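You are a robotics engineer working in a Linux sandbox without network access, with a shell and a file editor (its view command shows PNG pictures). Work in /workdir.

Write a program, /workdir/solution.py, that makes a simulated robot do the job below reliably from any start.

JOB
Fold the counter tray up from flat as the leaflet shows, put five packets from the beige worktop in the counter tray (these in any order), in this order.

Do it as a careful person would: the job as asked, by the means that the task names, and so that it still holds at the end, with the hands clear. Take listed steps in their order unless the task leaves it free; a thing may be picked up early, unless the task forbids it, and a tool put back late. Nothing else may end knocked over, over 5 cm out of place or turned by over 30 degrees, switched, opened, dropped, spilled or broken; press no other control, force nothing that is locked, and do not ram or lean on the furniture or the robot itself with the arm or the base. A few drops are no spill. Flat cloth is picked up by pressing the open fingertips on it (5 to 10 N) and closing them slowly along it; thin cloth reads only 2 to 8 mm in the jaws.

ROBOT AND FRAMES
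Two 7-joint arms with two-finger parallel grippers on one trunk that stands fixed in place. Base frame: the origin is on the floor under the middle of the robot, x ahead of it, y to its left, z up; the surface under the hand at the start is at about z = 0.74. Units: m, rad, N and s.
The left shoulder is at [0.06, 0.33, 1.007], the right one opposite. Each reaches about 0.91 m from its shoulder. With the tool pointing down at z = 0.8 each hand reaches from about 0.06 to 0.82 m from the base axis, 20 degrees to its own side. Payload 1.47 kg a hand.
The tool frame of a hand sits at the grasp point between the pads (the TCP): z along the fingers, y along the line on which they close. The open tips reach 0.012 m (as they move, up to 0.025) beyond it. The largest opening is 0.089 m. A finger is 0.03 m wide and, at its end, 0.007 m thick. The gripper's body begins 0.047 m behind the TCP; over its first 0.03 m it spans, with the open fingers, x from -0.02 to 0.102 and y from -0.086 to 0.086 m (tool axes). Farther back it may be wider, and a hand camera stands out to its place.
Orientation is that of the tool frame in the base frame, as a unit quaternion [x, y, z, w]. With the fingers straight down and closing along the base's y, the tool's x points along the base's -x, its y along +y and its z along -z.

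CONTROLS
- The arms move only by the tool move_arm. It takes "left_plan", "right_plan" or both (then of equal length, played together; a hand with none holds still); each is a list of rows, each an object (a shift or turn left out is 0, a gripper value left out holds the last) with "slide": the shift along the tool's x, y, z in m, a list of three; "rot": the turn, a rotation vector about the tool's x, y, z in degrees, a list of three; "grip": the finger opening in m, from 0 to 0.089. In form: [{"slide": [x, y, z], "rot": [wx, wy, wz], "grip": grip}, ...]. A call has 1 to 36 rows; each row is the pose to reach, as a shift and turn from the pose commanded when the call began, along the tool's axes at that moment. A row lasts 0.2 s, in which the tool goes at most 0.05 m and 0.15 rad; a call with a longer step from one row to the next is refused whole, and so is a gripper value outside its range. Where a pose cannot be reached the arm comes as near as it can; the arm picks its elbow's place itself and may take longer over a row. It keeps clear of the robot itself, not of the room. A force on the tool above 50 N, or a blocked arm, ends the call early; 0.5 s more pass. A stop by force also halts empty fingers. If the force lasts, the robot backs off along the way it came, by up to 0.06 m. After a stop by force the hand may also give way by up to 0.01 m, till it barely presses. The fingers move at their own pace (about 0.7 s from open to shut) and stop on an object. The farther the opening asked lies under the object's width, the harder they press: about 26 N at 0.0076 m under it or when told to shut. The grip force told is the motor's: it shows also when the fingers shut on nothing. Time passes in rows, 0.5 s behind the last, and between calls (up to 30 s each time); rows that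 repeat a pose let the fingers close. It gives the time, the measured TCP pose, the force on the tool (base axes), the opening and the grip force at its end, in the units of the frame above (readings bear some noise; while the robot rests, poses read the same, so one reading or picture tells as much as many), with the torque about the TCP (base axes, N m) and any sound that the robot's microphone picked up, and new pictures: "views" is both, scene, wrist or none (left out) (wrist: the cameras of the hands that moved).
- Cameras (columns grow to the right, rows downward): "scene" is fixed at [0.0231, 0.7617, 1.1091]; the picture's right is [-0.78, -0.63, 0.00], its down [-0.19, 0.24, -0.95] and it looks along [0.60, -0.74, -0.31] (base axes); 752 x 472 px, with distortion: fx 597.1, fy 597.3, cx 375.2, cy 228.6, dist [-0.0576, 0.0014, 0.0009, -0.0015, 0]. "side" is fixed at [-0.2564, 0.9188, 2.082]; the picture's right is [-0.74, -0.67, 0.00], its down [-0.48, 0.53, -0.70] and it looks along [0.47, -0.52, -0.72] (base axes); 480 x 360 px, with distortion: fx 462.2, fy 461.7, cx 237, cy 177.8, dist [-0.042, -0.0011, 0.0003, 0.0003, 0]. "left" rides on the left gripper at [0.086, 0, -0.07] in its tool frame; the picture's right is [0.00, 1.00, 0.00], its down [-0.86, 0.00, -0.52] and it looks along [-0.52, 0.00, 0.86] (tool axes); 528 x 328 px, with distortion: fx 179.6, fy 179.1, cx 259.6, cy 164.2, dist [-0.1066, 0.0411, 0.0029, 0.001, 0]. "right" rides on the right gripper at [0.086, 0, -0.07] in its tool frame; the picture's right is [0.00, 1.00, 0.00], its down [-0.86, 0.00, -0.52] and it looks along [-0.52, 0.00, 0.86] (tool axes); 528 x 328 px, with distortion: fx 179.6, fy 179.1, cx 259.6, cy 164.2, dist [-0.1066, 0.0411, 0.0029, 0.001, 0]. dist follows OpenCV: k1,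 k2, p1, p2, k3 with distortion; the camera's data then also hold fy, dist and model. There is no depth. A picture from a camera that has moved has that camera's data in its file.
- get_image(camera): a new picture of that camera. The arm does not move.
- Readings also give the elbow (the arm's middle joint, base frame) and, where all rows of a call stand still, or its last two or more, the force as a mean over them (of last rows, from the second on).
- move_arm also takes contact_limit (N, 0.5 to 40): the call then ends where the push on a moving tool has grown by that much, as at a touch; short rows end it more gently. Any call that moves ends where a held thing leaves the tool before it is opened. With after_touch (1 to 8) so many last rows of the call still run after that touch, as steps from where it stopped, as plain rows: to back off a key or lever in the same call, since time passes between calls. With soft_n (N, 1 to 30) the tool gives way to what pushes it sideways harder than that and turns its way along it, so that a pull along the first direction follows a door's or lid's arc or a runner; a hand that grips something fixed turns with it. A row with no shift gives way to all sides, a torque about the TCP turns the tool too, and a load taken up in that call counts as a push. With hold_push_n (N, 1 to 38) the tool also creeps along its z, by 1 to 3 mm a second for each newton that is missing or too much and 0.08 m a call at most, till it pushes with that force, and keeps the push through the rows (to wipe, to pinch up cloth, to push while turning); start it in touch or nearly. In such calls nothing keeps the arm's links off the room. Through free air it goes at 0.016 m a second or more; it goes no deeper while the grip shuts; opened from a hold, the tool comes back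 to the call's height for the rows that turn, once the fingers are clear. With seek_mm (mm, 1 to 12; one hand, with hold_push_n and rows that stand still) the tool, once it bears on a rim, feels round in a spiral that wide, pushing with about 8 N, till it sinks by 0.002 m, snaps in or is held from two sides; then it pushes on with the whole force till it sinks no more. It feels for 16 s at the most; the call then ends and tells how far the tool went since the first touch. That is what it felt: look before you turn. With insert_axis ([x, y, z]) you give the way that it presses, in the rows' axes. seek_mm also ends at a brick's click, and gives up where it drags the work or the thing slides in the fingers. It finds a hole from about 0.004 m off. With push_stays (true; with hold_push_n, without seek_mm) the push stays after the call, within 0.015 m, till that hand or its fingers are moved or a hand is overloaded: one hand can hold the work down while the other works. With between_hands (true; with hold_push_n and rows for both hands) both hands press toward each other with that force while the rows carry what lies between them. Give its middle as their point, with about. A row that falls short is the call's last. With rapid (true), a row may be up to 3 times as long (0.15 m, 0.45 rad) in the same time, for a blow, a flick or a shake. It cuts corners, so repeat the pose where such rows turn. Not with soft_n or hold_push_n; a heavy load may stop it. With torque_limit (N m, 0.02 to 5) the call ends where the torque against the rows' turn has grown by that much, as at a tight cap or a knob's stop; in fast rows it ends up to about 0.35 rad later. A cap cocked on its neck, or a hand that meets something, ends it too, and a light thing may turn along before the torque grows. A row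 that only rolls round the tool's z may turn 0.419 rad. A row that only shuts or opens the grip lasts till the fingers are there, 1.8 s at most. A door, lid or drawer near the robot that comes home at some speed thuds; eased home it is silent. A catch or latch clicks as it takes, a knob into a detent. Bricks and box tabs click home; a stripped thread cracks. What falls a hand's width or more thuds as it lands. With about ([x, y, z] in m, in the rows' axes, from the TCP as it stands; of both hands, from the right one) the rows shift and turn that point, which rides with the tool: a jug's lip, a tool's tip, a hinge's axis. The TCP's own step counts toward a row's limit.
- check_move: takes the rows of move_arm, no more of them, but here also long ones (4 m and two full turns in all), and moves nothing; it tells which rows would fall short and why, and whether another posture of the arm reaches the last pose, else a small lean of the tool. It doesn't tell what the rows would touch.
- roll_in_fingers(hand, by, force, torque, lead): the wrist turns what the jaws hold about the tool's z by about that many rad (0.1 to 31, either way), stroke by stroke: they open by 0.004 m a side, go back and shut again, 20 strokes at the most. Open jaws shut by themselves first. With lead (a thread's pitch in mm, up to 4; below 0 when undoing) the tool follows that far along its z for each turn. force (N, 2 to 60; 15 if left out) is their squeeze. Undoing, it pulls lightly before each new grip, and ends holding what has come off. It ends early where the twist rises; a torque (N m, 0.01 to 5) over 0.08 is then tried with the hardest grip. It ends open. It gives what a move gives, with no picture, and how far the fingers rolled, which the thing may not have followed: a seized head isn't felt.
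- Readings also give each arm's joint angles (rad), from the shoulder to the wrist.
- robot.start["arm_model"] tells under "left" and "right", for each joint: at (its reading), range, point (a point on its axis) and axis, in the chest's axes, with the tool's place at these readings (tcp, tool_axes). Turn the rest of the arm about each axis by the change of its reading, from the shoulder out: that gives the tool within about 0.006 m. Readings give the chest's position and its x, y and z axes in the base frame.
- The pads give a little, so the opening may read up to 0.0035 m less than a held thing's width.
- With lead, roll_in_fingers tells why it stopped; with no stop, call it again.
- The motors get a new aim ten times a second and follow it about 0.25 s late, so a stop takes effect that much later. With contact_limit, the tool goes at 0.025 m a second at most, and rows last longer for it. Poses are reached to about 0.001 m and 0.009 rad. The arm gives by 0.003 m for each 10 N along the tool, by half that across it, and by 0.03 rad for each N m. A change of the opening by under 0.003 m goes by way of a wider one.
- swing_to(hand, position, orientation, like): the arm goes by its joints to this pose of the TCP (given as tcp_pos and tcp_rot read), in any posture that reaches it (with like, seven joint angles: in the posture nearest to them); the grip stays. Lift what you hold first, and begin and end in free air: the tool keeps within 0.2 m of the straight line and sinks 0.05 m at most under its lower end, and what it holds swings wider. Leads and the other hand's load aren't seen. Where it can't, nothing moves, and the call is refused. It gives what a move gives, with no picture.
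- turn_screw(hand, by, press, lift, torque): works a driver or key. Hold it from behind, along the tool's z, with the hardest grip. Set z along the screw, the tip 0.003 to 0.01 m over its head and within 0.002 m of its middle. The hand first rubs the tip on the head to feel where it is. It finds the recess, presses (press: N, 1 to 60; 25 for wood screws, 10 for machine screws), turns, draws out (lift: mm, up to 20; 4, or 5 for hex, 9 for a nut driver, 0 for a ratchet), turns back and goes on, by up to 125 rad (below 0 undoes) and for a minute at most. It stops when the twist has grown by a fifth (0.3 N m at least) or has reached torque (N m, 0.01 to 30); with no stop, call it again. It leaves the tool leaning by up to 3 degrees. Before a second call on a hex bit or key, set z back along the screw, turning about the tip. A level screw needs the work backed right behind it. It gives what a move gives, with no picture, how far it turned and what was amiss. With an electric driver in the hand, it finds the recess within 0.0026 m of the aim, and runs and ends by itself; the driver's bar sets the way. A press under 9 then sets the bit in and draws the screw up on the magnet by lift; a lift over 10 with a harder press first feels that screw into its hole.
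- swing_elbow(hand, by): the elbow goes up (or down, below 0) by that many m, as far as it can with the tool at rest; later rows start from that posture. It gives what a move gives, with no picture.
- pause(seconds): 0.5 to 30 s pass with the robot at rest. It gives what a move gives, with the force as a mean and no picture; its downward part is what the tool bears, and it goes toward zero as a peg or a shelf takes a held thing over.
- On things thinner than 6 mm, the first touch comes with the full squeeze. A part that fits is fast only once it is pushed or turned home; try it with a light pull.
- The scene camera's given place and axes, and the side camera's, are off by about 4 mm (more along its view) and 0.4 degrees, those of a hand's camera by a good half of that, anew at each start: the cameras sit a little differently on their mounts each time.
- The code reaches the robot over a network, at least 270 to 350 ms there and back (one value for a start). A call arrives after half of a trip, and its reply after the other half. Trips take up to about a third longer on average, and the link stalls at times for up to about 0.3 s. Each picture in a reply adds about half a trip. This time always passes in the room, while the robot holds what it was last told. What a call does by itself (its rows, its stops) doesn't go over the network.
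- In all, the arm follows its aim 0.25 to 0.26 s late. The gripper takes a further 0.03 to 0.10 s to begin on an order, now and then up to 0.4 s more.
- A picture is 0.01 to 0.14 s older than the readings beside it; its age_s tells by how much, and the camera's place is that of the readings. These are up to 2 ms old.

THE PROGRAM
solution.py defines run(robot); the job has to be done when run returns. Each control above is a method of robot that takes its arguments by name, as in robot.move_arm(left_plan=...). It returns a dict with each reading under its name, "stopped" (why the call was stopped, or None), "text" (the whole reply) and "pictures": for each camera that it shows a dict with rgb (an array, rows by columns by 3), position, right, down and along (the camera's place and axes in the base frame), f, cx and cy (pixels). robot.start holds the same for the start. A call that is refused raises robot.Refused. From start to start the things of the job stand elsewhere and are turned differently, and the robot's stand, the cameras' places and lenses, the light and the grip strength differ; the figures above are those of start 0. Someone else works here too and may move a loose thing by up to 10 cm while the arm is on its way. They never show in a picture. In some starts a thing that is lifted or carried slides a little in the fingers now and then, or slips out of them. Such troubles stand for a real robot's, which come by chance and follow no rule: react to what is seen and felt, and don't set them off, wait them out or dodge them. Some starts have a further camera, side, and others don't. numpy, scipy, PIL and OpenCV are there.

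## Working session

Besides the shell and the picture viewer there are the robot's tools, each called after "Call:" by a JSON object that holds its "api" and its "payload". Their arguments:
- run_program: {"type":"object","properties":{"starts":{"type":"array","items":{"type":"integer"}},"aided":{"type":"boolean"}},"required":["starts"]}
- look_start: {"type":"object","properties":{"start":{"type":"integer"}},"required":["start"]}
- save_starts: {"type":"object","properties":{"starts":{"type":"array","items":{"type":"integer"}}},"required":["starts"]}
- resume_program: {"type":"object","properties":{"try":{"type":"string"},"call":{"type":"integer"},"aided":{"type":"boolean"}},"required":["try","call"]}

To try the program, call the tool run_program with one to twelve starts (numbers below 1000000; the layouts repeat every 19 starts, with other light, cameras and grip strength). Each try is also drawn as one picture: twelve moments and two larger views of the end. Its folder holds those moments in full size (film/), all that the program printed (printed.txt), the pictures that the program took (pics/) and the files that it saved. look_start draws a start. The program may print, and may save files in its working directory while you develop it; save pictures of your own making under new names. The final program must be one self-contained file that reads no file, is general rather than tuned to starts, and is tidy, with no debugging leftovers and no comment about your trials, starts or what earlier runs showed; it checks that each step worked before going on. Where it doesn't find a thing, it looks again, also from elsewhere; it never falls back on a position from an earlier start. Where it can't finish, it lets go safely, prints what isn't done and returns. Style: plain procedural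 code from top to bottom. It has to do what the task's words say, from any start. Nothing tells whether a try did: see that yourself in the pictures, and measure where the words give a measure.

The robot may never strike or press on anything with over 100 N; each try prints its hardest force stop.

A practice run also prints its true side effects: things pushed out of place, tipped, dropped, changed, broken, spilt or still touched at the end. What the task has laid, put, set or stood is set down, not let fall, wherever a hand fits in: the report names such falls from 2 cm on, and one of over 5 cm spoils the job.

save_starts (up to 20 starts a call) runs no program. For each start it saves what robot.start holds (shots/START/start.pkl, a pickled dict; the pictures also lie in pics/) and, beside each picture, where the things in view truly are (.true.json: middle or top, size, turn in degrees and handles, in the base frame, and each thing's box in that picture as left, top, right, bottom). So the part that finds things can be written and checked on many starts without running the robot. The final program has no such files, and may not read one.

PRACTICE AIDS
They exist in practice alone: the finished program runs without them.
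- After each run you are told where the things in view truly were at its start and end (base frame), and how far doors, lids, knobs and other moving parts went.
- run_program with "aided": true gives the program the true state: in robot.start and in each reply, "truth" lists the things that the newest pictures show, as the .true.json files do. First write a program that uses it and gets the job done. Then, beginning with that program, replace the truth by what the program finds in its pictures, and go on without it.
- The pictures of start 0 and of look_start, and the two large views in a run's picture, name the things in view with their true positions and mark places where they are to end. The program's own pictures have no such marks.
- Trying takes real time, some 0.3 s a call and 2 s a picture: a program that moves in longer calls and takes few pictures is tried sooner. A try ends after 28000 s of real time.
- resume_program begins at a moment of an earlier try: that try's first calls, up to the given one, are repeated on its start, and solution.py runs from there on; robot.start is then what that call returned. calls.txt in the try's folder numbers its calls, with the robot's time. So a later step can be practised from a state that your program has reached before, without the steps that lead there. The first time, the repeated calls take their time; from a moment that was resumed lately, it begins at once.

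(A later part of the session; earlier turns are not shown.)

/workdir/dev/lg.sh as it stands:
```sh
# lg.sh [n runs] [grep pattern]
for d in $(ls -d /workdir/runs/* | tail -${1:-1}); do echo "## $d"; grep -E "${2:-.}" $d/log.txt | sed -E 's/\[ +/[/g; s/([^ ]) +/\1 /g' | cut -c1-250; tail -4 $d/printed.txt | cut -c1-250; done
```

Call:
{"api": "run_program", "payload": {"starts": [1,2,3,4], "aided": true}}

```text
start 1: the program ran to its end; ended at 612 s after 285 calls; force stops 2, the hardest at 50 N; side effects: none; picture: runs/064_start1/film.png
truly, at the start (base frame, m): counter tray middle [0.637, 0.084, 0.741], turned -128.0 degrees; packet middle [0.708, 0.396, 0.76], turned -71.0 degrees; counter tray inside top [0.641, 0.081, 0.743], turned -128.0 degrees; packet middle [0.62, -0.347, 0.76], turned -93.0 degrees; packet middle [0.595, 0.409, 0.76], turned -118.0 degrees; packet middle [0.503, -0.229, 0.76], turned -59.0 degrees; packet middle [0.509, 0.39, 0.76], turned -82.0 degrees; counter tray right inner wall middle [0.489, -0.104, 0.741], turned to 0.0 degrees (shut 90.0, open 0.0); counter tray right wall top middle [0.508, -0.081, 0.741], turned to 0.0 degrees (shut 90.0, open 0.0); counter tray right outer wall middle [0.526, -0.058, 0.741], turned to 0.0 degrees (shut 90.0, open 0.0); counter tray right front ear middle [0.443, 0.002, 0.741], turned to 0.0 degrees (shut 90.0, open 0.0); counter tray right back ear middle [0.603, -0.124, 0.741], turned to 0.0 degrees (shut 90.0, open 0.0); counter tray front wall middle [0.556, 0.148, 0.741], turned to 0.0 degrees (shut 90.0, open 0.0); counter tray back wall middle [0.718, 0.02, 0.741], turned to 0.0 degrees (shut 90.0, open 0.0)
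truly, at the end (base frame, m): counter tray middle [0.536, -0.047, 0.741], turned -93.0 degrees; packet middle [0.58, -0.426, 0.76], turned -63.0 degrees; counter tray inside top [0.54, -0.047, 0.743], turned -93.0 degrees; packet middle [0.696, -0.375, 0.76], turned -93.0 degrees; packet middle [0.595, 0.409, 0.76], turned -118.0 degrees; packet middle [0.509, 0.39, 0.76], turned -82.0 degrees; packet middle [0.708, 0.396, 0.76], turned -71.0 degrees; counter tray left inner wall middle [0.545, 0.112, 0.797], turned to 58.0 degrees (shut 90.0, open 0.0); counter tray right front ear middle [0.484, -0.196, 0.769], turned to 88.0 degrees (shut 90.0, open 0.0); counter tray right back ear middle [0.57, -0.199, 0.768], turned to 90.1 degrees (shut 90.0, open 0.0); counter tray left wall top middle [0.547, 0.138, 0.786], turned to 54.5 degrees (shut 90.0, open 0.0); counter tray left outer wall middle [0.546, 0.122, 0.762], turned to 51.6 degrees (shut 90.0, open 0.0); counter tray right outer wall middle [0.526, -0.227, 0.742], turned to 0.8 degrees (shut 90.0, open 0.0); counter tray left front ear middle [0.501, 0.108, 0.769], turned to 84.6 degrees (shut 90.0, open 0.0); counter tray left back ear middle [0.588, 0.1, 0.768], turned to 89.3 degrees (shut 90.0, open 0.0); counter tray back wall middle [0.614, -0.052, 0.768], turned to 87.7 degrees (shut 90.0, open 0.0)
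truly, parts that move: counter tray right inner wall turns from 90 (shut) to 0 (open) degrees: 0 at the start, 0 to 33.6 on the way, 13.2 at the end; counter tray right wall top turns from 90 (shut) to 0 (open) degrees: 0 at the start, 0 to 13.5 on the way, 1 at the end; counter tray right outer wall turns from 90 (shut) to 0 (open) degrees: 0 at the start, -0.1 to 0.8 on the way, 0.8 at the end; counter tray right front ear turns from 90 (shut) to 0 (open) degrees: 0 at the start, -43.8 to 151 on the way, 88 at the end; counter tray right back ear turns from 90 (shut) to 0 (open) degrees: 0 at the start, -68 to 155.9 on the way, 90.1 at the end; counter tray front wall turns from 90 (shut) to 0 (open) degrees: 0 at the start, 0 to 150.4 on the way, 86.1 at the end; counter tray back wall turns from 90 (shut) to 0 (open) degrees: 0 at the start, 0 to 157.6 on the way, 87.7 at the end; counter tray left front ear turns from 90 (shut) to 0 (open) degrees: 0 at the start, -43.8 to 139.2 on the way, 84.6 at the end
Stopped: the tray was not where it had been seen. Not done: roll the left end over and lock it; roll the right end over and lock it; put five packets in the tray.

start 2: the program ran to its end; ended at 945 s after 447 calls; force stops 0; side effects: none; picture: runs/064_start2/film.png
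truly, at the start (base frame, m): counter tray middle [0.56, -0.008, 0.741], turned 95.0 degrees; packet middle [0.716, 0.296, 0.76], turned -57.0 degrees; counter tray inside top [0.556, -0.009, 0.743], turned 95.0 degrees; packet middle [0.473, -0.378, 0.76], turned -61.0 degrees; packet middle [0.702, -0.295, 0.76], turned -93.0 degrees; packet middle [0.569, 0.354, 0.76], turned -82.0 degrees; packet middle [0.458, 0.342, 0.76], turned -96.0 degrees; counter tray left back ear middle [0.474, -0.2, 0.741], turned to 0.0 degrees (shut 90.0, open 0.0); counter tray right back ear middle [0.444, 0.167, 0.741], turned to 0.0 degrees (shut 90.0, open 0.0); counter tray right outer wall middle [0.546, 0.171, 0.741], turned to 0.0 degrees (shut 90.0, open 0.0); counter tray right wall top middle [0.543, 0.201, 0.741], turned to 0.0 degrees (shut 90.0, open 0.0); counter tray right inner wall middle [0.541, 0.23, 0.741], turned to 0.0 degrees (shut 90.0, open 0.0); counter tray left outer wall middle [0.575, -0.188, 0.741], turned to 0.0 degrees (shut 90.0, open 0.0); counter tray back wall middle [0.458, -0.017, 0.741], turned to 0.0 degrees (shut 90.0, open 0.0); counter tray left wall top middle [0.578, -0.217, 0.741], turned to 0.0 degrees (shut 90.0, open 0.0); counter tray left inner wall middle [0.58, -0.247, 0.741], turned to 0.0 degrees (shut 90.0, open 0.0)
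truly, at the end (base frame, m): counter tray middle [0.481, 0.011, 0.741], turned 103.0 degrees; packet middle [0.485, 0.112, 0.763], turned -166.0 degrees; counter tray inside top [0.477, 0.01, 0.743], turned 103.0 degrees; packet middle [0.443, 0.05, 0.763], turned -166.0 degrees; packet middle [0.464, -0.044, 0.763], turned 13.0 degrees; packet middle [0.506, 0.016, 0.763], turned -166.0 degrees; packet middle [0.529, -0.077, 0.763], turned 14.0 degrees; counter tray right wall top middle [0.446, 0.157, 0.794], turned to 94.7 degrees (shut 90.0, open 0.0); counter tray left wall top middle [0.516, -0.136, 0.794], turned to 94.8 degrees (shut 90.0, open 0.0); counter tray right outer wall middle [0.446, 0.16, 0.768], turned to 89.5 degrees (shut 90.0, open 0.0); counter tray left outer wall middle [0.517, -0.139, 0.768], turned to 89.5 degrees (shut 90.0, open 0.0); counter tray right inner wall middle [0.447, 0.153, 0.768], turned to 84.5 degrees (shut 90.0, open 0.0); counter tray left inner wall middle [0.516, -0.132, 0.768], turned to 84.4 degrees (shut 90.0, open 0.0); counter tray left back ear middle [0.474, -0.146, 0.769], turned to 89.6 degrees (shut 90.0, open 0.0); counter tray right back ear middle [0.404, 0.146, 0.769], turned to 89.6 degrees (shut 90.0, open 0.0); counter tray right front ear middle [0.488, 0.166, 0.768], turned to 89.6 degrees (shut 90.0, open 0.0)
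truly, parts that move: counter tray left back ear turns from 90 (shut) to 0 (open) degrees: 0 at the start, -19.6 to 153.7 on the way, 89.6 at the end; counter tray right back ear turns from 90 (shut) to 0 (open) degrees: 0 at the start, -19.6 to 138.6 on the way, 89.6 at the end; counter tray right outer wall turns from 90 (shut) to 0 (open) degrees: 0 at the start, -0.1 to 90.7 on the way, 89.5 at the end; counter tray right wall top turns from 90 (shut) to 0 (open) degrees: 0 at the start, 0 to 98.4 on the way, 94.7 at the end; counter tray right inner wall turns from 90 (shut) to 0 (open) degrees: 0 at the start, 0 to 108.9 on the way, 84.5 at the end; counter tray left outer wall turns from 90 (shut) to 0 (open) degrees: 0 at the start, -0.1 to 90.5 on the way, 89.5 at the end; counter tray back wall turns from 90 (shut) to 0 (open) degrees: 0 at the start, 0 to 143.1 on the way, 86.1 at the end; counter tray left wall top turns from 90 (shut) to 0 (open) degrees: 0 at the start, 0 to 98.3 on the way, 94.8 at the end
The tray is folded and locked, and five packets lie in it.

start 3: the program ran to its end; ended at 254 s after 155 calls; force stops 0; side effects: none; picture: runs/064_start3/film.png
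truly, at the start (base frame, m): counter tray middle [0.597, 0.04, 0.741], turned -113.0 degrees; packet middle [0.455, 0.416, 0.76], turned -97.0 degrees; counter tray inside top [0.6, 0.039, 0.743], turned -113.0 degrees; packet middle [0.553, 0.356, 0.76], turned -106.0 degrees; packet middle [0.565, -0.295, 0.76], turned -85.0 degrees; packet middle [0.472, -0.268, 0.76], turned -111.0 degrees; packet middle [0.695, 0.38, 0.76], turned -88.0 degrees; counter tray left front ear middle [0.574, 0.25, 0.741], turned to 0.0 degrees (shut 90.0, open 0.0); counter tray left inner wall middle [0.689, 0.261, 0.741], turned to 0.0 degrees (shut 90.0, open 0.0); counter tray left wall top middle [0.677, 0.234, 0.741], turned to 0.0 degrees (shut 90.0, open 0.0); counter tray left outer wall middle [0.666, 0.206, 0.741], turned to 0.0 degrees (shut 90.0, open 0.0); counter tray right front ear middle [0.432, -0.091, 0.741], turned to 0.0 degrees (shut 90.0, open 0.0); counter tray front wall middle [0.501, 0.08, 0.741], turned to 0.0 degrees (shut 90.0, open 0.0); counter tray right outer wall middle [0.527, -0.126, 0.741], turned to 0.0 degrees (shut 90.0, open 0.0); counter tray right wall top middle [0.516, -0.153, 0.741], turned to 0.0 degrees (shut 90.0, open 0.0); counter tray right inner wall middle [0.505, -0.181, 0.741], turned to 0.0 degrees (shut 90.0, open 0.0)
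truly, at the end (base frame, m): counter tray middle [0.524, 0.024, 0.741], turned -112.0 degrees; packet middle [0.566, -0.324, 0.76], turned -86.0 degrees; counter tray inside top [0.528, 0.023, 0.743], turned -112.0 degrees; packet middle [0.443, -0.343, 0.76], turned -111.0 degrees; packet middle [0.455, 0.416, 0.76], turned -97.0 degrees; packet middle [0.695, 0.38, 0.76], turned -88.0 degrees; packet middle [0.553, 0.356, 0.76], turned -106.0 degrees; counter tray front wall middle [0.435, 0.06, 0.759], turned to 42.3 degrees (shut 90.0, open 0.0); counter tray back wall middle [0.62, -0.014, 0.742], turned to 1.1 degrees (shut 90.0, open 0.0); counter tray left front ear middle [0.504, 0.231, 0.759], turned to -0.0 degrees (shut 90.0, open 0.0); counter tray right front ear middle [0.367, -0.111, 0.759], turned to 0.0 degrees (shut 90.0, open 0.0); counter tray right back ear middle [0.55, -0.185, 0.742], turned to -0.0 degrees (shut 90.0, open 0.0); counter tray left back ear middle [0.687, 0.158, 0.742], turned to -0.1 degrees (shut 90.0, open 0.0); counter tray left outer wall middle [0.591, 0.191, 0.742], turned to 0.0 degrees (shut 90.0, open 0.0); counter tray right outer wall middle [0.457, -0.143, 0.742], turned to 0.0 degrees (shut 90.0, open 0.0); leaflet middle [0.898, 0.009, 0.873], turned -93.0 degrees
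truly, parts that move: counter tray left front ear turns from 90 (shut) to 0 (open) degrees: 0 at the start, 0 to 0 on the way, -0 at the end; counter tray left inner wall turns from 90 (shut) to 0 (open) degrees: 0 at the start, 0 to 0 on the way, -0 at the end; counter tray left wall top turns from 90 (shut) to 0 (open) degrees: 0 at the start, 0 to 0 on the way, -0 at the end; counter tray left outer wall turns from 90 (shut) to 0 (open) degrees: 0 at the start, 0 to 0.4 on the way, 0 at the end; counter tray right front ear turns from 90 (shut) to 0 (open) degrees: 0 at the start, 0 to 0 on the way, 0 at the end; counter tray front wall turns from 90 (shut) to 0 (open) degrees: 0 at the start, 0 to 80.1 on the way, 42.3 at the end; counter tray right outer wall turns from 90 (shut) to 0 (open) degrees: 0 at the start, 0 to 0.5 on the way, 0 at the end; counter tray right wall top turns from 90 (shut) to 0 (open) degrees: 0 at the start, 0 to 0 on the way, 0 at the end
Stopped: the tray was not where it had been seen. Not done: lift the edges of the long walls; fold the far wall up; fold the near wall up; bring the ends within reach; fold the left ears in; fold the right ears in; lift the edges of the end flaps; roll the left end over and lock it; roll the right end over and lock it; put five packets in the tray.

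start 4: the program ran to its end; ended at 317 s after 155 calls; force stops 1, the hardest at 50 N; side effects: none; picture: runs/064_start4/film.png
truly, at the start (base frame, m): counter tray middle [0.581, -0.022, 0.741], turned 68.0 degrees; packet middle [0.441, 0.365, 0.76], turned -97.0 degrees; counter tray inside top [0.577, -0.02, 0.743], turned 68.0 degrees; packet middle [0.719, -0.268, 0.76], turned -93.0 degrees; packet middle [0.7, 0.298, 0.76], turned -86.0 degrees; packet middle [0.51, -0.358, 0.76], turned -98.0 degrees; packet middle [0.509, 0.263, 0.76], turned -64.0 degrees; counter tray left back ear middle [0.417, -0.154, 0.741], turned to 0.0 degrees (shut 90.0, open 0.0); counter tray right back ear middle [0.555, 0.187, 0.741], turned to 0.0 degrees (shut 90.0, open 0.0); counter tray left outer wall middle [0.513, -0.189, 0.741], turned to 0.0 degrees (shut 90.0, open 0.0); counter tray left wall top middle [0.502, -0.216, 0.741], turned to 0.0 degrees (shut 90.0, open 0.0); counter tray left inner wall middle [0.491, -0.244, 0.741], turned to 0.0 degrees (shut 90.0, open 0.0); counter tray back wall middle [0.485, 0.017, 0.741], turned to 0.0 degrees (shut 90.0, open 0.0); counter tray left front ear middle [0.606, -0.231, 0.741], turned to 0.0 degrees (shut 90.0, open 0.0); counter tray right wall top middle [0.659, 0.173, 0.741], turned to 0.0 degrees (shut 90.0, open 0.0); counter tray right inner wall middle [0.67, 0.2, 0.741], turned to 0.0 degrees (shut 90.0, open 0.0)
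truly, at the end (base frame, m): counter tray middle [0.552, -0.025, 0.741], turned 67.0 degrees; packet middle [0.526, 0.309, 0.76], turned -63.0 degrees; counter tray inside top [0.548, -0.023, 0.743], turned 67.0 degrees; packet middle [0.696, 0.342, 0.76], turned -84.0 degrees; packet middle [0.441, 0.365, 0.76], turned -97.0 degrees; packet middle [0.51, -0.358, 0.76], turned -98.0 degrees; packet middle [0.719, -0.268, 0.76], turned -93.0 degrees; counter tray left inner wall middle [0.458, -0.245, 0.742], turned to -0.0 degrees (shut 90.0, open 0.0); counter tray right inner wall middle [0.646, 0.195, 0.742], turned to -0.0 degrees (shut 90.0, open 0.0); counter tray left wall top middle [0.469, -0.218, 0.742], turned to -0.0 degrees (shut 90.0, open 0.0); counter tray right wall top middle [0.634, 0.168, 0.742], turned to -0.0 degrees (shut 90.0, open 0.0); counter tray left outer wall middle [0.481, -0.19, 0.742], turned to 0.2 degrees (shut 90.0, open 0.0); counter tray right outer wall middle [0.623, 0.141, 0.742], turned to 0.1 degrees (shut 90.0, open 0.0); counter tray left front ear middle [0.571, -0.225, 0.768], turned to -38.4 degrees (shut 90.0, open 0.0); counter tray right front ear middle [0.71, 0.1, 0.768], turned to -38.4 degrees (shut 90.0, open 0.0); counter tray left back ear middle [0.387, -0.155, 0.749], turned to -0.0 degrees (shut 90.0, open 0.0)
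truly, parts that move: counter tray left back ear turns from 90 (shut) to 0 (open) degrees: 0 at the start, 0 to 0 on the way, -0 at the end; counter tray right back ear turns from 90 (shut) to 0 (open) degrees: 0 at the start, 0 to 0 on the way, -0 at the end; counter tray left outer wall turns from 90 (shut) to 0 (open) degrees: 0 at the start, 0 to 0.2 on the way, 0.2 at the end; counter tray left wall top turns from 90 (shut) to 0 (open) degrees: 0 at the start, 0 to 0 on the way, -0 at the end; counter tray left inner wall turns from 90 (shut) to 0 (open) degrees: 0 at the start, 0 to 0 on the way, -0 at the end; counter tray back wall turns from 90 (shut) to 0 (open) degrees: 0 at the start, 0 to 39.8 on the way, 17.3 at the end; counter tray left front ear turns from 90 (shut) to 0 (open) degrees: 0 at the start, -68.5 to 0 on the way, -38.4 at the end; counter tray right wall top turns from 90 (shut) to 0 (open) degrees: 0 at the start, 0 to 0 on the way, -0 at the end
Stopped: the tray was not where it had been seen. Not done: fold the near wall up; bring the ends within reach; fold the left ears in; fold the right ears in; lift the edges of the end flaps; roll the left end over and lock it; roll the right end over and lock it; put five packets in the tray.
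```

```bash
cd /workdir; sh dev/lg.sh 4 '^==|FAIL|NOFIT|heard|survey|parked|working|stock|inside|slots|REACH|STOP|confirmed'
```

```text
## /workdir/runs/064_start1
survey [635 83 -38] err [-1.6 -1. 0.2] mounts [1.6 0.1 1.2 -2.7 2.4 -2.6] [-0.8 -1.4 1.4 3.1 -1.3 2.5] packets [1 1 0] [2 2 1] [1 -3 0] [2 -1 -1] [-7 -3 0]
== g W 0 0 | L E ? 0 F 0 0 ? | R E 0 0 F 0 0 0 call 13 t=26
  working place [575 -100 -21] right
FAILED 18 the fingers closed on no packet [('make_room', 1082), ('g', 1289), ('park', 1025), ('pick', 984)] W 0 0 | L E ? 0 F 0 0 ? | R E 0 0 F 0 0 0
  stock 0 [621 -345 -2] [565 -202 28] [596 406 -29] [511 389 7] [701 393 19]
  working place [575 -100 -21] right
      STOP 44 stopped in row 16 (right hand): the force on the tool changed by as much as was asked; the commanded pose now lies on the row's li
  parked [696 -375 -3]
      STOP 54 stopped in row 16 (right hand): the force on the tool changed by as much as was asked; the commanded pose now lies on the row's li
  parked [580 -427 27]
  confirmed err [0.6 0.6 -0.3] share 0.72 sd [0.3 0.3 0.1]
  working place [577 -99 -21] right
== make_room W 0 0 | L E 0 0 F 0 0 0 | R E 0 0 F 0 0 0 call 81 t=153
  confirmed err [0.3 -1. -0.4] share 0.91 sd [0.5 1.2 0.1]
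== pry_walls W 13 16 | L E 0 0 F 0 0 0 | R E 0 0 F 0 0 0 call 96 t=178
  confirmed err [0.3 -0.9 0.2] share 0.91 sd [0.8 0.4 0.3]
  confirmed err [0.2 -0.9 0.2] share 0.87 sd [0.9 0.4 0.3]
== fold_wall(1,) W 94 16 | L E -38 0 F 1 -0 -0 | R E -38 0 F 0 -0 0 call 119 t=254
  confirmed err [1.1 -0. -0.3] share 0.95 sd [0.5 0.4 0.2]
  confirmed err [0.7 0.1 -0.3] share 0.96 sd [0.5 0.4 0.2]
== fold_wall(-1,) W 94 90 | L E -38 -23 F 0 -0 -0 | R E -38 -23 F 0 -0 0 call 138 t=323
  working place [555 -50 -6] left
  confirmed err [0.1 1.5 -0.3] share 0.77 sd [0.2 0.3 0.1]
  working place [556 -51 -6] left
== make_room W 94 90 | L E -38 -23 F 0 0 0 | R E -38 -23 F 0 -0 0 call 160 t=354
  confirmed err [-0.1 0.1 0.4] share 0.99 sd [0.5 0.3 0.1]
  confirmed err [-0.3 -0.1 0.4] share 0.96 sd [0.5 0.3 0.1]
== fold_ears('left',) W 86 88 | L E 97 81 F 0 0 0 | R E -38 -23 F 0 -0 -0 call 180 t=406
  confirmed err [-0.7 -0.7 0.6] share 0.98 sd [0.6 0.3 0.2]
  confirmed err [-0.9 -0.5 0.7] share 0.99 sd [0.6 0.3 0.2]
== fold_ears('right',) W 87 86 | L E 97 81 F 0 0 0 | R E 91 88 F 0 -0 -0 call 199 t=458
  confirmed err [0.5 -1.6 -0.3] share 0.80 sd [0.2 0.4 0.1]
== pry_ends W 87 86 | L E 97 81 F -0 1 11 | R E 90 88 F -0 1 13 call 215 t=486
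  confirmed err [0.5 -0.2 -0.2] share 0.99 sd [0.7 0.3 0.2]
  confirmed err [-0.3 -0.2 -0.3] share 0.96 sd [0.6 0.3 0.2]
      STOP 232 stopped in row 4 (right hand): the force on the tool passed its limit at 50 N (the readings are from after the stop); the commande
FAILED 232 stopped in row 4 (right hand): the force on the tool passed its limit at 50 N (the readings are from after the stop); the commanded pose is now the measured one [('fold_end', 907), ('lock_end', 876), ('move', 1280), ('move', 500)] W 87 86 
      STOP 234 stopped in row 5 (right hand): the force on the tool passed its limit at 50 N (the readings are from after the stop); the commande
  NOFIT 238 share 0.59 sd [0.8 0.3 0.2] W 87 86 | L E 89 85 F 52 54 58 | R E 90 88 F 1 1 13
  NOFIT 238 share 0.57 sd [0.9 0.4 0.2] W 87 86 | L E 89 85 F 52 54 58 | R E 90 88 F 1 1 13
  stock 0 [581 -425 27] [699 -373 -2] [512 387 6] [596 403 -30] [701 390 20]
  working place [536 -50 -3] left
  NOFIT 259 share 0.21 sd [0.8 2. 0.4] W 88 86 | L E 89 85 F 52 54 58 | R E 90 88 F 1 1 13
FAILED 259 the tray was not where it had been seen [('fold_end', 898), ('hold_tray', 713), ('g', 1289), ('confirm_tray', 657)] W 88 86 | L E 89 85 F 52 54 58 | R E 90 88 F 1 1 13
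  stock 0 [580 -425 27] [698 -373 -1] [512 387 6] [596 403 -30] [701 390 19]
  working place [536 -50 -3] left
  NOFIT 282 share 0.25 sd [0.7 1.8 0.4] W 88 86 | L E 89 85 F 52 54 58 | R E 90 88 F 1 1 13
FAILED 282 the tray was not where it had been seen [('fold_end', 898), ('hold_tray', 713), ('g', 1289), ('confirm_tray', 657)] W 88 86 | L E 89 85 F 52 54 58 | R E 90 88 F 1 1 13
Stopped: the tray was not where it had been seen. Not done: roll the left end over and lock it; roll the right end over and lock it; put five packets in the tray.
## /workdir/runs/064_start2
survey [560 -8 5] err [-0.3 0.4 -0.3] mounts [0.8 -1.7 1.4 -2.1 3.9 -1.2] [-0.3 0.8 -1.4 1.5 -5.4 0.6] packets [-3 -1 0] [-2 -1 0] [2 -1 0] [-6 2 0] [-3 -2 0]
== g W ? 0 | L E 0 0 F 0 0 0 | R E ? 0 F 0 0 0 call 12 t=18
  working place [520 10 9] left
      STOP 19 stopped in row 11 (left hand): the held thing left the tool; the commanded pose is now the measured one
      STOP 20 stopped in row 3 (left hand): the force on the tool changed by as much as was asked; the commanded pose now lies on the row's line
FAILED 20 a packet slipped out of the fingers [('make_room', 1082), ('g', 1289), ('park', 1026), ('set_down', 996)] W ? 0 | L E 0 0 F 0 0 0 | R E 0 0 F 0 0 0
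  stock 0 [470 -379 29] [713 295 33] [432 386 -6] [696 -293 -3] [565 352 10]
  working place [520 10 9] left
  confirmed err [0.6 0.3 -0.2] share 0.72 sd [0.2 0.3 0.1]
  working place [521 9 8] left
== make_room W ? 0 | L E 0 0 F 0 -0 0 | R E 0 0 F 0 0 -0 call 61 t=102
  confirmed err [0.2 0.7 0.3] share 0.99 sd [0.2 1.3 0.1]
== pry_walls W 11 16 | L E 0 0 F 0 -0 0 | R E 0 0 F 0 0 -0 call 75 t=126
  confirmed err [0.1 1.7 0.5] share 0.85 sd [0.8 0.3 0.2]
  confirmed err [0.6 1.5 0.5] share 0.88 sd [0.8 0.3 0.2]
== fold_wall(1,) W 94 16 | L E -38 0 F 0 -0 0 | R E -38 -0 F 0 0 -0 call 96 t=200
  confirmed err [0.5 -1.1 -0.2] share 1.01 sd [0.6 0.3 0.2]
  confirmed err [-0.1 -0.9 -0.1] share 0.99 sd [0.6 0.3 0.2]
== fold_wall(-1,) W 94 85 | L E -38 -8 F 0 -0 0 | R E -38 -8 F 0 0 -0 call 122 t=278
  working place [510 10 12] left
== make_room W 94 85 | L E -38 -8 F 0 -0 0 | R E -38 -8 F 0 0 -0 call 125 t=281
  confirmed err [0. 0.5 -0.1] share 0.92 sd [0.6 0.3 0.2]
  confirmed err [0.6 0.4 -0.1] share 0.93 sd [0.6 0.3 0.2]
== fold_ears('left',) W 88 84 | L E 95 81 F 0 0 0 | R E -38 -8 F 0 -0 -0 call 146 t=335
  confirmed err [1.1 -1.1 0.2] share 1.02 sd [0.6 0.3 0.2]
  confirmed err [0.9 -1.1 0.3] share 0.99 sd [0.6 0.3 0.2]
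== fold_ears('right',) W 89 82 | L E 95 81 F 0 0 0 | R E 89 90 F 0 -0 -0 call 167 t=389
  confirmed err [0.2 0. 0.5] share 0.79 sd [0.2 0.4 0.1]
FAILED 182 an edge of the card stayed flat [('pry_ends', 777), ('pry', 769)] W 89 82 | L E 95 81 F 0 1 12 | R E 89 90 F 0 2 12
  stock 0 [473 -376 29] [571 353 8] [710 294 33] [432 386 -6] [705 -293 -2]
  working place [494 10 14] left
  confirmed err [0.8 -1.1 0.4] share 0.73 sd [0.2 0.4 0.1]
== pry_ends W 89 82 | L E 95 80 F 1 1 17 | R E 89 90 F 1 3 15 call 218 t=474
  confirmed err [0.7 -0.4 0.1] share 0.79 sd [0.7 0.4 0.2]
  confirmed err [1.1 -0.6 0.1] share 0.78 sd [0.6 0.4 0.2]
      heard click, click
== fold_end('left',) W 89 82 | L E 90 90 F 90 95 84 | R E 88 90 F 1 3 15 call 245 t=544
  confirmed err [0.4 -0.6 0.4] share 0.89 sd [0.6 0.3 0.2]
  confirmed err [0.4 -0. 0.5] share 0.91 sd [0.5 0.3 0.2]
      heard click, click
== fold_end('right',) W 89 86 | L E 90 90 F 90 95 84 | R E 90 90 F 90 95 84 call 273 t=617
  slots 0.000 [28 -96 90] [-28 -48 90] [28 0 90] [-28 48 90] [28 96 90]
  slots 0.000 [28 -96 90] [-28 -48 90] [28 0 90] [-28 48 90] [28 96 90]
FAILED 281 the fingers closed on no packet [('fill_tray', 1159), ('stow', 1140), ('pick', 984)] W 89 86 | L E 90 90 F 90 95 84 | R E 90 90 F 90 95 84
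  inside 0
  stock 0 [472 -377 29] [571 353 7] [432 386 -6] [705 -293 -2] [741 355 -56]
  slots 0.000 [28 -96 90] [-28 -48 90] [28 0 90] [-28 48 90] [28 96 90]
  slots 0.000 [28 -96 90] [-28 -48 90] [28 0 90] [-28 48 90] [28 96 90]
  confirmed err [0.1 -0.3 0.7] share 0.93 sd [0.1 0.2 0.1]
      STOP 315 stopped in row 16 (right hand): the force on the tool changed by as much as was asked; the commanded pose now lies on the row's li
  confirmed err [-0.7 -0.7 0.6] share 0.77 sd [0.2 0.3 0.1]
      STOP 329 stopped in row 16 (left hand): the force on the tool changed by as much as was asked; the commanded pose now lies on the row's lin
FAILED 335 a packet was not where it had been seen [('fill_tray', 1159), ('stow', 1137), ('find_again', 974)] W 89 86 | L E 90 90 F 90 95 84 | R E 90 90 F 90 95 84
  inside 2 [0 -3 0] [0 2 2]
  stock 2 [473 -376 29] [432 386 -6] [719 367 -24]
  slots 0.003 [28 -96 90] [-28 48 90] [28 96 90]
  slots 0.003 [28 -96 90] [-28 48 90] [28 96 90]
  confirmed err [-0.7 -1.3 0.6] share 0.85 sd [0.1 0.2 0.1]
      STOP 374 stopped in row 16 (left hand): the force on the tool changed by as much as was asked; the commanded pose now lies on the row's lin
  confirmed err [-1.1 -0.1 0.6] share 0.78 sd [0.2 0.3 0.1]
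      STOP 387 stopped in row 16 (left hand): the force on the tool changed by as much as was asked; the commanded pose now lies on the row's lin
  NOFIT 399 share 0.56 sd [0.4 0.3 0.2] W 89 86 | L E 90 90 F 90 95 84 | R E 90 90 F 90 95 84
FAILED 399 the tray was not where it had been seen [('fill_tray', 1159), ('stow', 1143), ('g', 1289), ('confirm_tray', 657)] W 89 86 | L E 90 90 F 90 95 84 | R E 90 90 F 90 95 84
      STOP 402 stopped in row 16 (right hand): the force on the tool changed by as much as was asked; the commanded pose now lies on the row's li
  inside 4 [0 -3 0] [-1 -3 2] [0 1 1] [-3 -1 10]
  stock 4 [472 -375 30]
  slots 0.000 [28 -96 90]
  slots 0.000 [28 -96 90]
  confirmed err [0.4 -0.8 0.5] share 0.67 sd [0.3 0.3 0.2]
      STOP 438 stopped in row 16 (right hand): the force on the tool changed by as much as was asked; the commanded pose now lies on the row's li
  inside 5 [0 -3 0] [1 -2 -1] [0 -3 2] [-1 0 0] [-2 0 7]
== fill_tray W 89 86 | L E 90 90 F 90 95 84 | R E 90 90 F 90 95 84 call 446 t=940
The tray is folded and locked, and five packets lie in it.
## /workdir/runs/064_start3
survey [596 39 -23] err [-1.2 -0.7 0.5] mounts [1.9 2.2 0.6 6.3 1.3 -0.7] [1.1 -0.9 -2.2 1.7 -0.8 5.8] packets [1 1 1] [2 0 1] [2 -2 0] [4 -2 0] [3 -2 -1]
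== g W ? 0 | L E ? 0 F 0 0 0 | R E 0 0 F 0 0 0 call 12 t=17
  working place [535 20 -21] right
      STOP 19 stopped in row 16 (right hand): the force on the tool changed by as much as was asked; the commanded pose now lies on the row's li
  parked [566 -324 4]
      STOP 30 stopped in row 16 (right hand): the force on the tool changed by as much as was asked; the commanded pose now lies on the row's li
  parked [444 -343 -21]
  confirmed err [0.3 -0.2 0.4] share 0.74 sd [0.2 0.3 0.1]
  working place [535 20 -22] right
== make_room W 0 0 | L E 0 0 F -0 0 -0 | R E 0 0 F 0 0 0 call 55 t=98
  confirmed err [0.2 -0.3 -0.6] share 0.98 sd [0.5 1.2 0.1]
FAILED 68 an edge of the card stayed flat [('pry_walls', 773), ('pry', 769)] W 1 18 | L E -0 0 F 0 0 -0 | R E -0 0 F 0 0 0
  stock 0 [562 -323 3] [446 -343 -19] [550 355 -16] [455 414 -4] [698 378 3]
  working place [534 20 -22] right
  confirmed err [0.5 -0.8 0.3] share 0.98 sd [0.5 1.2 0.1]
FAILED 103 an edge of the card stayed flat [('pry_walls', 773), ('pry', 769)] W 1 42 | L E -0 -0 F 0 -0 -0 | R E -0 0 F 0 0 0
  stock 0 [562 -323 3] [446 -343 -20] [555 353 -17] [457 414 -8] [698 378 3]
  working place [525 23 -22] right
  NOFIT 128 share 0.51 sd [0.7 1.6 0.2] W 1 42 | L E -0 -0 F 0 -0 -0 | R E -0 0 F 0 0 0
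FAILED 128 the tray was not where it had been seen [('pry_walls', 773), ('pry', 762), ('flank', 750), ('g', 1289)] W 1 42 | L E -0 -0 F 0 -0 -0 | R E -0 0 F 0 0 0
  stock 0 [562 -323 3] [446 -343 -19] [555 353 -17] [457 414 -8] [698 378 3]
  working place [525 24 -22] right
  NOFIT 152 share 0.54 sd [0.7 1.6 0.2] W 1 42 | L E -0 -0 F 0 -0 -0 | R E -0 0 F 0 0 0
FAILED 152 the tray was not where it had been seen [('pry_walls', 773), ('pry', 762), ('flank', 750), ('g', 1289)] W 1 42 | L E -0 -0 F 0 -0 -0 | R E -0 0 F 0 0 0
Stopped: the tray was not where it had been seen. Not done: lift the edges of the long walls; fold the far wall up; fold the near wall up; bring the ends within reach; fold the left ears in; fold the right ears in; lift the edges of the end flaps; ro
## /workdir/runs/064_start4
survey [580 -23 -22] err [-1.4 -1.1 0.2] mounts [0.8 -1.5 6.9 2.1 4.9 -2.4] [1.1 1. 2.5 2.8 0.6 2.9] packets [2 1 1] [1 0 -1] [-5 -1 0] [3 0 0] [2 -1 0]
== g W ? 0 | L E ? 0 F 0 0 0 | R E 0 0 F 0 0 0 call 12 t=18
  working place [545 -20 -19] right
      STOP 19 stopped in row 16 (left hand): the force on the tool changed by as much as was asked; the commanded pose now lies on the row's lin
  parked [525 308 27]
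      STOP 29 stopped in row 16 (left hand): the force on the tool changed by as much as was asked; the commanded pose now lies on the row's lin
  parked [695 342 5]
  confirmed err [0.7 1.7 0.1] share 0.65 sd [0.2 0.3 0.1]
  working place [545 -19 -19] right
== make_room W ? 0 | L E 0 0 F 0 0 -0 | R E 0 0 F 0 0 -0 call 56 t=102
  confirmed err [0.3 0.3 0.5] share 0.99 sd [0.4 1.1 0.1]
== pry_walls W 12 14 | L E 0 0 F 0 0 -0 | R E 0 0 F 0 0 -0 call 71 t=128
  confirmed err [0.1 -1.8 0.1] share 0.90 sd [0.7 0.3 0.2]
  confirmed err [-0.1 -1.7 0.1] share 0.91 sd [0.7 0.4 0.2]
== fold_wall(1,) W 94 14 | L E -38 0 F 0 0 -0 | R E -38 0 F 0 0 -0 call 93 t=204
  confirmed err [1.4 0.3 0.1] share 0.88 sd [0.5 0.4 0.2]
  confirmed err [0.7 0.4 0.2] share 0.89 sd [0.5 0.3 0.2]
      STOP 103 stopped in row 16 (right hand): the force on the tool passed its limit at 50 N (the readings are from after the stop); the command
FAILED 103 stopped in row 16 (right hand): the force on the tool passed its limit at 50 N (the readings are from after the stop); the commanded pose is now the measured one [('fold_wall', 809), ('bend_wall', 797), ('move', 1280), ('move', 500)] W 94 
  stock 0 [511 -357 -7] [528 309 26] [722 -268 -3] [443 364 -7] [700 342 7]
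  working place [540 -20 -20] right
  NOFIT 128 share 0.56 sd [0.2 0.3 0.1] W 94 17 | L E -38 -0 F 0 -0 -0 | R E -38 -0 F 0 -0 -0
FAILED 128 the tray was not where it had been seen [('make_room', 1086), ('slide_tray', 1067), ('flank', 750), ('g', 1289)] W 94 17 | L E -38 -0 F 0 -0 -0 | R E -38 -0 F 0 -0 -0
  stock 0 [512 -357 -7] [527 309 26] [722 -268 -3] [443 364 -8] [700 342 7]
  working place [540 -20 -20] right
  NOFIT 152 share 0.60 sd [0.2 0.3 0.1] W 94 17 | L E -38 -0 F 0 -0 -0 | R E -38 -0 F 0 -0 -0
FAILED 152 the tray was not where it had been seen [('make_room', 1086), ('slide_tray', 1067), ('flank', 750), ('g', 1289)] W 94 17 | L E -38 -0 F 0 -0 -0 | R E -38 -0 F 0 -0 -0
Stopped: the tray was not where it had been seen. Not done: fold the near wall up; bring the ends within reach; fold the left ears in; fold the right ears in; lift the edges of the end flaps; roll the left end over and lock it; roll the right end ove
```

```bash
cd /workdir && sed -n '/== pry_ends/,/NOFIT/p' runs/064_start1/log.txt | sed -E 's/\[ +/[/g; s/([^ ]) +/\1 /g' | cut -c1-220; echo; sed -n '/== fold_wall(1/,/stock/p' runs/064_start4/log.txt | sed -E 's/\[ +/[/g; s/([^ ]) +/\1 /g' | cut -c1-220; echo;  sed -n '/== make_room/,/stock/p' runs/064_start3/log.txt | sed -E 's/\[ +/[/g; s/([^ ]) +/\1 /g' | cut -c1-220; ls runs/064_start4 runs/064_start4/pics | head -80; cat dev/tile.py
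```

```text
== pry_ends W 87 86 | L E 97 81 F -0 1 11 | R E 90 88 F -0 1 13 call 215 t=486
  confirmed err [0.5 -0.2 -0.2] share 0.99 sd [0.7 0.3 0.2]
   218 lower:2 r e[0.9 -0. -0.5] f[-1 0 1] g0.0/20 
   219 hold_tray:9 r e[1.4 7.4 10.8] f[-1 4 15] g0.0/19 
   220 hold_tray:10 r e[1.5 7.4 10.7] f[-3 0 26] g0.0/19 
  confirmed err [-0.3 -0.2 -0.3] share 0.96 sd [0.6 0.3 0.2]
   223 lower:2 l e[0.2 -0.8 0.3] f[-1 0 0] g55.6/0 | r e f[-3 0 25] g0.0/19 
   224 roll_end:7 l e[-0.3 -0.4 1.2] f[1 0 1] g55.6/0 | r e f[-4 -1 27] g0.0/19 
   226 roll_end:8 l e[0.8 0.8 1.6] f[3 1 3] g55.9/1 | r e f[-3 -1 25] g0.0/20 
   227 roll_end:9 l e[-0.7 -0.1 2.8] f[0 0 4] g0.0/20 | r e f[-2 0 26] g0.0/18 
   228 roll_end:10 l e[-0.6 0.8 1.8] f[0 1 2] g57.8/1 | r e f[-2 0 26] g0.0/19 
   229 roll_end:11 l e[0.8 0.6 1.9] f[0 -2 2] g47.9/1 | r e f[-3 1 25] g0.0/20 
   230 lock_end:2 l e[0.1 0.6 -0. ] f[1 -3 0] g42.4/6 | r e f[-3 0 26] g0.0/19 
   231 lock_end:4 l e[2.1 0.9 -0.3] f[3 0 0] g9.4/19 | r e f[-2 0 27] g0.0/19 
      STOP 232 stopped in row 4 (right hand): the force on the tool passed its limit at 50 N (the readings are from after the stop); the commande
   232 lock_end:8 l e[-0.1 1.8 -1.3] f[1 -1 2] g19.4/2 
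FAILED 232 stopped in row 4 (right hand): the force on the tool passed its limit at 50 N (the readings are from after the stop); the commanded pose is now the measured one [('fold_end', 907), ('lock_end', 876), ('move', 
   now W 87 86 | L E 90 90 F 89 78 90 | R E 90 88 F 1 1 13
      STOP 234 stopped in row 5 (right hand): the force on the tool passed its limit at 50 N (the readings are from after the stop); the commande
   234 let_go:13 l e[-0.3 3. -8.1] f[0 0 1] g17.3/0 | r e f[0 -4 9] g0.0/19 
   235 let_go:13 r e[1.1 6. 12. ] f[0 0 -1] g0.0/20 
  NOFIT 238 share 0.59 sd [0.8 0.3 0.2] W 87 86 | L E 89 85 F 52 54 58 | R E 90 88 F 1 1 13

== fold_wall(1,) W 94 14 | L E -38 0 F 0 0 -0 | R E -38 0 F 0 0 -0 call 93 t=204
  confirmed err [1.4 0.3 0.1] share 0.88 sd [0.5 0.4 0.2]
   96 lower:2 r e[-1.2 -0. -0.5] f[-1 0 1] g0.3/22 
   97 hold_tray:9 r e[4.3 9.6 15.6] f[3 7 21] g0.3/22 
   98 hold_tray:10 r e[4.3 9.5 15.5] f[-1 5 25] g0.3/22 
  confirmed err [0.7 0.4 0.2] share 0.89 sd [0.5 0.3 0.2]
   101 lower:2 l e[0.6 -0.4 0.8] f[1 0 0] g55.5/0 | r e f[-1 4 26] g0.3/22 
   102 bend_wall:15 l e[1.7 -0.1 1.3] f[1 1 1] g55.5/0 | r e f[-1 4 25] g0.3/22 
      STOP 103 stopped in row 16 (right hand): the force on the tool passed its limit at 50 N (the readings are from after the stop); the command
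   103 bend_wall:17 l e[-0.2 -68.5 3.5] f[2 -3 -1] g55.9/1 | r e f[0 2 5] g0.3/22 
FAILED 103 stopped in row 16 (right hand): the force on the tool passed its limit at 50 N (the readings are from after the stop); the commanded pose is now the measured one [('fold_wall', 809), ('bend_wall', 797), ('move
   now W 94 17 | L E -38 -0 F 0 0 -0 | R E -38 -0 F 0 -0 -0
   105 let_go:6 r e[3.2 13.7 18.6] f[-1 0 1] g0.3/22 
   106 let_go:13 l e[0.1 0.8 0.4] f[-1 0 0] g55.5/0 
   107 let_go:13 r e[0.5 0.5 -0.5] f[0 0 0] g0.3/22 
  located 110 [553 -24 -23] err [0.9 1. -0.2] share 0.84 sd [0.3 0.3 0.1] wall-1=19 wall1=93 || W 94 17 | L E -38 -0 F 0 -0 -0 | R E -38 -0 F 0 -0 -0
  stock 0 [511 -357 -7] [528 309 26] [722 -268 -3] [443 364 -7] [700 342 7]

== make_room W 0 0 | L E 0 0 F -0 0 -0 | R E 0 0 F 0 0 0 call 55 t=98
  confirmed err [0.2 -0.3 -0.6] share 0.98 sd [0.5 1.2 0.1]
   59 lower:2 l e[-1.7 0.6 -1.2] f[-1 1 0] g56.0/0 | r e[-0.4 0.2 -0. ] f[0 0 0] g55.1/0 
  felt {'r': np.float64(0.4), 'l': np.float64(0.6)}
   63 pry:6 l e[-1.6 -11. -5.4] f[2 -18 0] g59.6/9 | r e[-4.6 19.6 11.2] f[-1 21 8] g59.9/12 
   64 pry:7 l e[-1.9 -8.8 -1.6] f[3 -19 8] g60.6/11 | r e[-8.2 17.8 4.2] f[-4 20 1] g59.9/11 
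   65 pry:8 l e[-0.2 -0.2 0.4] f[0 1 0] g56.3/0 | r e[-0.5 1.4 -0.2] f[0 0 -1] g55.8/0 
  located 68 [534 20 -22] err [1. -0.2 0.3] share 0.90 sd [0.4 0.3 0.1] wall-1=18 wall1=-1 || W 1 18 | L E -0 0 F 0 0 -0 | R E -0 0 F 0 0 0
FAILED 68 an edge of the card stayed flat [('pry_walls', 773), ('pry', 769)] W 1 18 | L E -0 0 F 0 0 -0 | R E -0 0 F 0 0 0
   now W 1 18 | L E -0 0 F 0 0 -0 | R E -0 0 F 0 0 0
   70 let_go:13 l e[-0.4 -1.2 -1.6] f[-1 0 0] g56.3/0 
   71 let_go:13 r e[-0.9 1.2 -0.7] f[0 0 0] g55.8/0 
  located 74 [534 20 -22] err [0.9 -0. 0.2] share 0.89 sd [0.3 0.3 0.1] wall-1=17 wall1=-1 || W 1 18 | L E -0 0 F 0 0 -0 | R E -0 0 F 0 0 0
  stock 0 [562 -323 3] [446 -343 -19] [550 355 -16] [455 414 -4] [698 378 3]
runs/064_start4:
calls.txt
cp_12.pkl
cp_56.pkl
cp_71.pkl
cp_93.pkl
film
film.png
fit_128.pkl
fit_152.pkl
log.txt
pics
printed.txt
solution.py

runs/064_start4/pics:
000_left.json
000_left.png
000_right.json
000_right.png
000_scene.json
000_scene.png
000_side.json
000_side.png
002_left.json
002_left.png
003_right.json
003_right.png
006_left.json
006_left.png
007_right.json
007_right.png
009_left.json
009_left.png
011_right.json
011_right.png
013_left.json
013_left.png
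014_right.json
014_right.png
017_left.json
017_left.png
031_left.json
031_left.png
046_left.json
046_left.png
047_right.json
047_right.png
050_left.json
050_left.png
051_right.json
051_right.png
068_left.json
068_left.png
069_right.json
069_right.png
071_left.json
071_left.png
072_right.json
072_right.png
076_left.json
076_left.png
077_right.json
077_right.png
090_left.json
090_left.png
091_right.json
091_right.png
094_right.json
094_right.png
099_right.json
099_right.png
116_left.json
116_left.png
117_right.json
117_right.png
120_left.json
120_left.png
124_left.json
124_left.png
import sys,cv2,numpy as np,os
# tile.py out cols scale files...   (file may carry :x0,y0,x1,y1)
out,cols,sc=sys.argv[1],int(sys.argv[2]),float(sys.argv[3])
ims=[]
for f in sys.argv[4:]:
    crop=None
    if ':' in f: f,c=f.split(':'); crop=list(map(int,c.split(',')))
    im=cv2.imread(f)
    if crop: im=im[crop[1]:crop[3],crop[0]:crop[2]]
    im=cv2.resize(im,None,fx=sc,fy=sc,interpolation=cv2.INTER_CUBIC if sc>1 else cv2.INTER_AREA)
    cv2.putText(im,os.path.basename(f)[:-4],(4,16),0,0.55,(0,255,255),1)
    ims.append(im)
H=max(i.shape[0] for i in ims);W=max(i.shape[1] for i in ims)
rows=-(-len(ims)//cols)
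T=np.zeros((rows*H,cols*W,3),np.uint8)
for k,im in enumerate(ims): T[k//cols*H:k//cols*H+im.shape[0],k%cols*W:k%cols*W+im.shape[1]]=im
cv2.imwrite(out,T)
```

```bash
cd /workdir && grep -nE '^ *(22[6-9]|23[0-5])\b' runs/064_start1/calls.txt | cut -c1-400; grep -nE '^ *(9[6-9]|10[0-5])\b' runs/064_start4/calls.txt | cut -c1-400; ls runs/064_start1/pics/*scene* runs/064_start4/pics/*scene* runs/064_start3/pics/*scene*
```

```text
226:226 515.5 s move_arm
227:227 518.4 s move_arm
228:228 521.4 s move_arm
229:229 523.9 s move_arm
230:230 528.3 s move_arm
231:231 531.0 s move_arm
232:232 533.0 s move_arm
233:233 533.3 s get_image
234:234 535.4 s move_arm
235:235 537.2 s move_arm
96:96 211.9 s move_arm
97:97 214.5 s move_arm
98:98 217.0 s move_arm
99:99 217.4 s get_image
100:100 220.1 s move_arm
101:101 223.3 s move_arm
102:102 224.5 s move_arm
103:103 228.5 s move_arm
104:104 229.4 s get_image
105:105 230.7 s move_arm
runs/064_start1/pics/000_scene.json
runs/064_start1/pics/000_scene.png
runs/064_start1/pics/024_scene.json
runs/064_start1/pics/024_scene.png
runs/064_start1/pics/272_scene.json
runs/064_start1/pics/272_scene.png
runs/064_start1/pics/300_scene.json
runs/064_start1/pics/300_scene.png
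runs/064_start1/pics/324_scene.json
runs/064_start1/pics/324_scene.png
runs/064_start3/pics/000_scene.json
runs/064_start3/pics/000_scene.png
runs/064_start3/pics/088_scene.json
runs/064_start3/pics/088_scene.png
runs/064_start3/pics/128_scene.json
runs/064_start3/pics/128_scene.png
runs/064_start3/pics/156_scene.json
runs/064_start3/pics/156_scene.png
runs/064_start3/pics/182_scene.json
runs/064_start3/pics/182_scene.png
runs/064_start4/pics/000_scene.json
runs/064_start4/pics/000_scene.png
runs/064_start4/pics/130_scene.json
runs/064_start4/pics/130_scene.png
runs/064_start4/pics/157_scene.json
runs/064_start4/pics/157_scene.png
runs/064_start4/pics/183_scene.json
runs/064_start4/pics/183_scene.png
```

```bash
cd /workdir && python3 dev/tile.py tmp/a.png 2 1 runs/064_start1/pics/272_scene.png runs/064_start4/pics/130_scene.png runs/064_start3/pics/088_scene.png runs/064_start3/pics/128_scene.png
```

```text
(no output)
```

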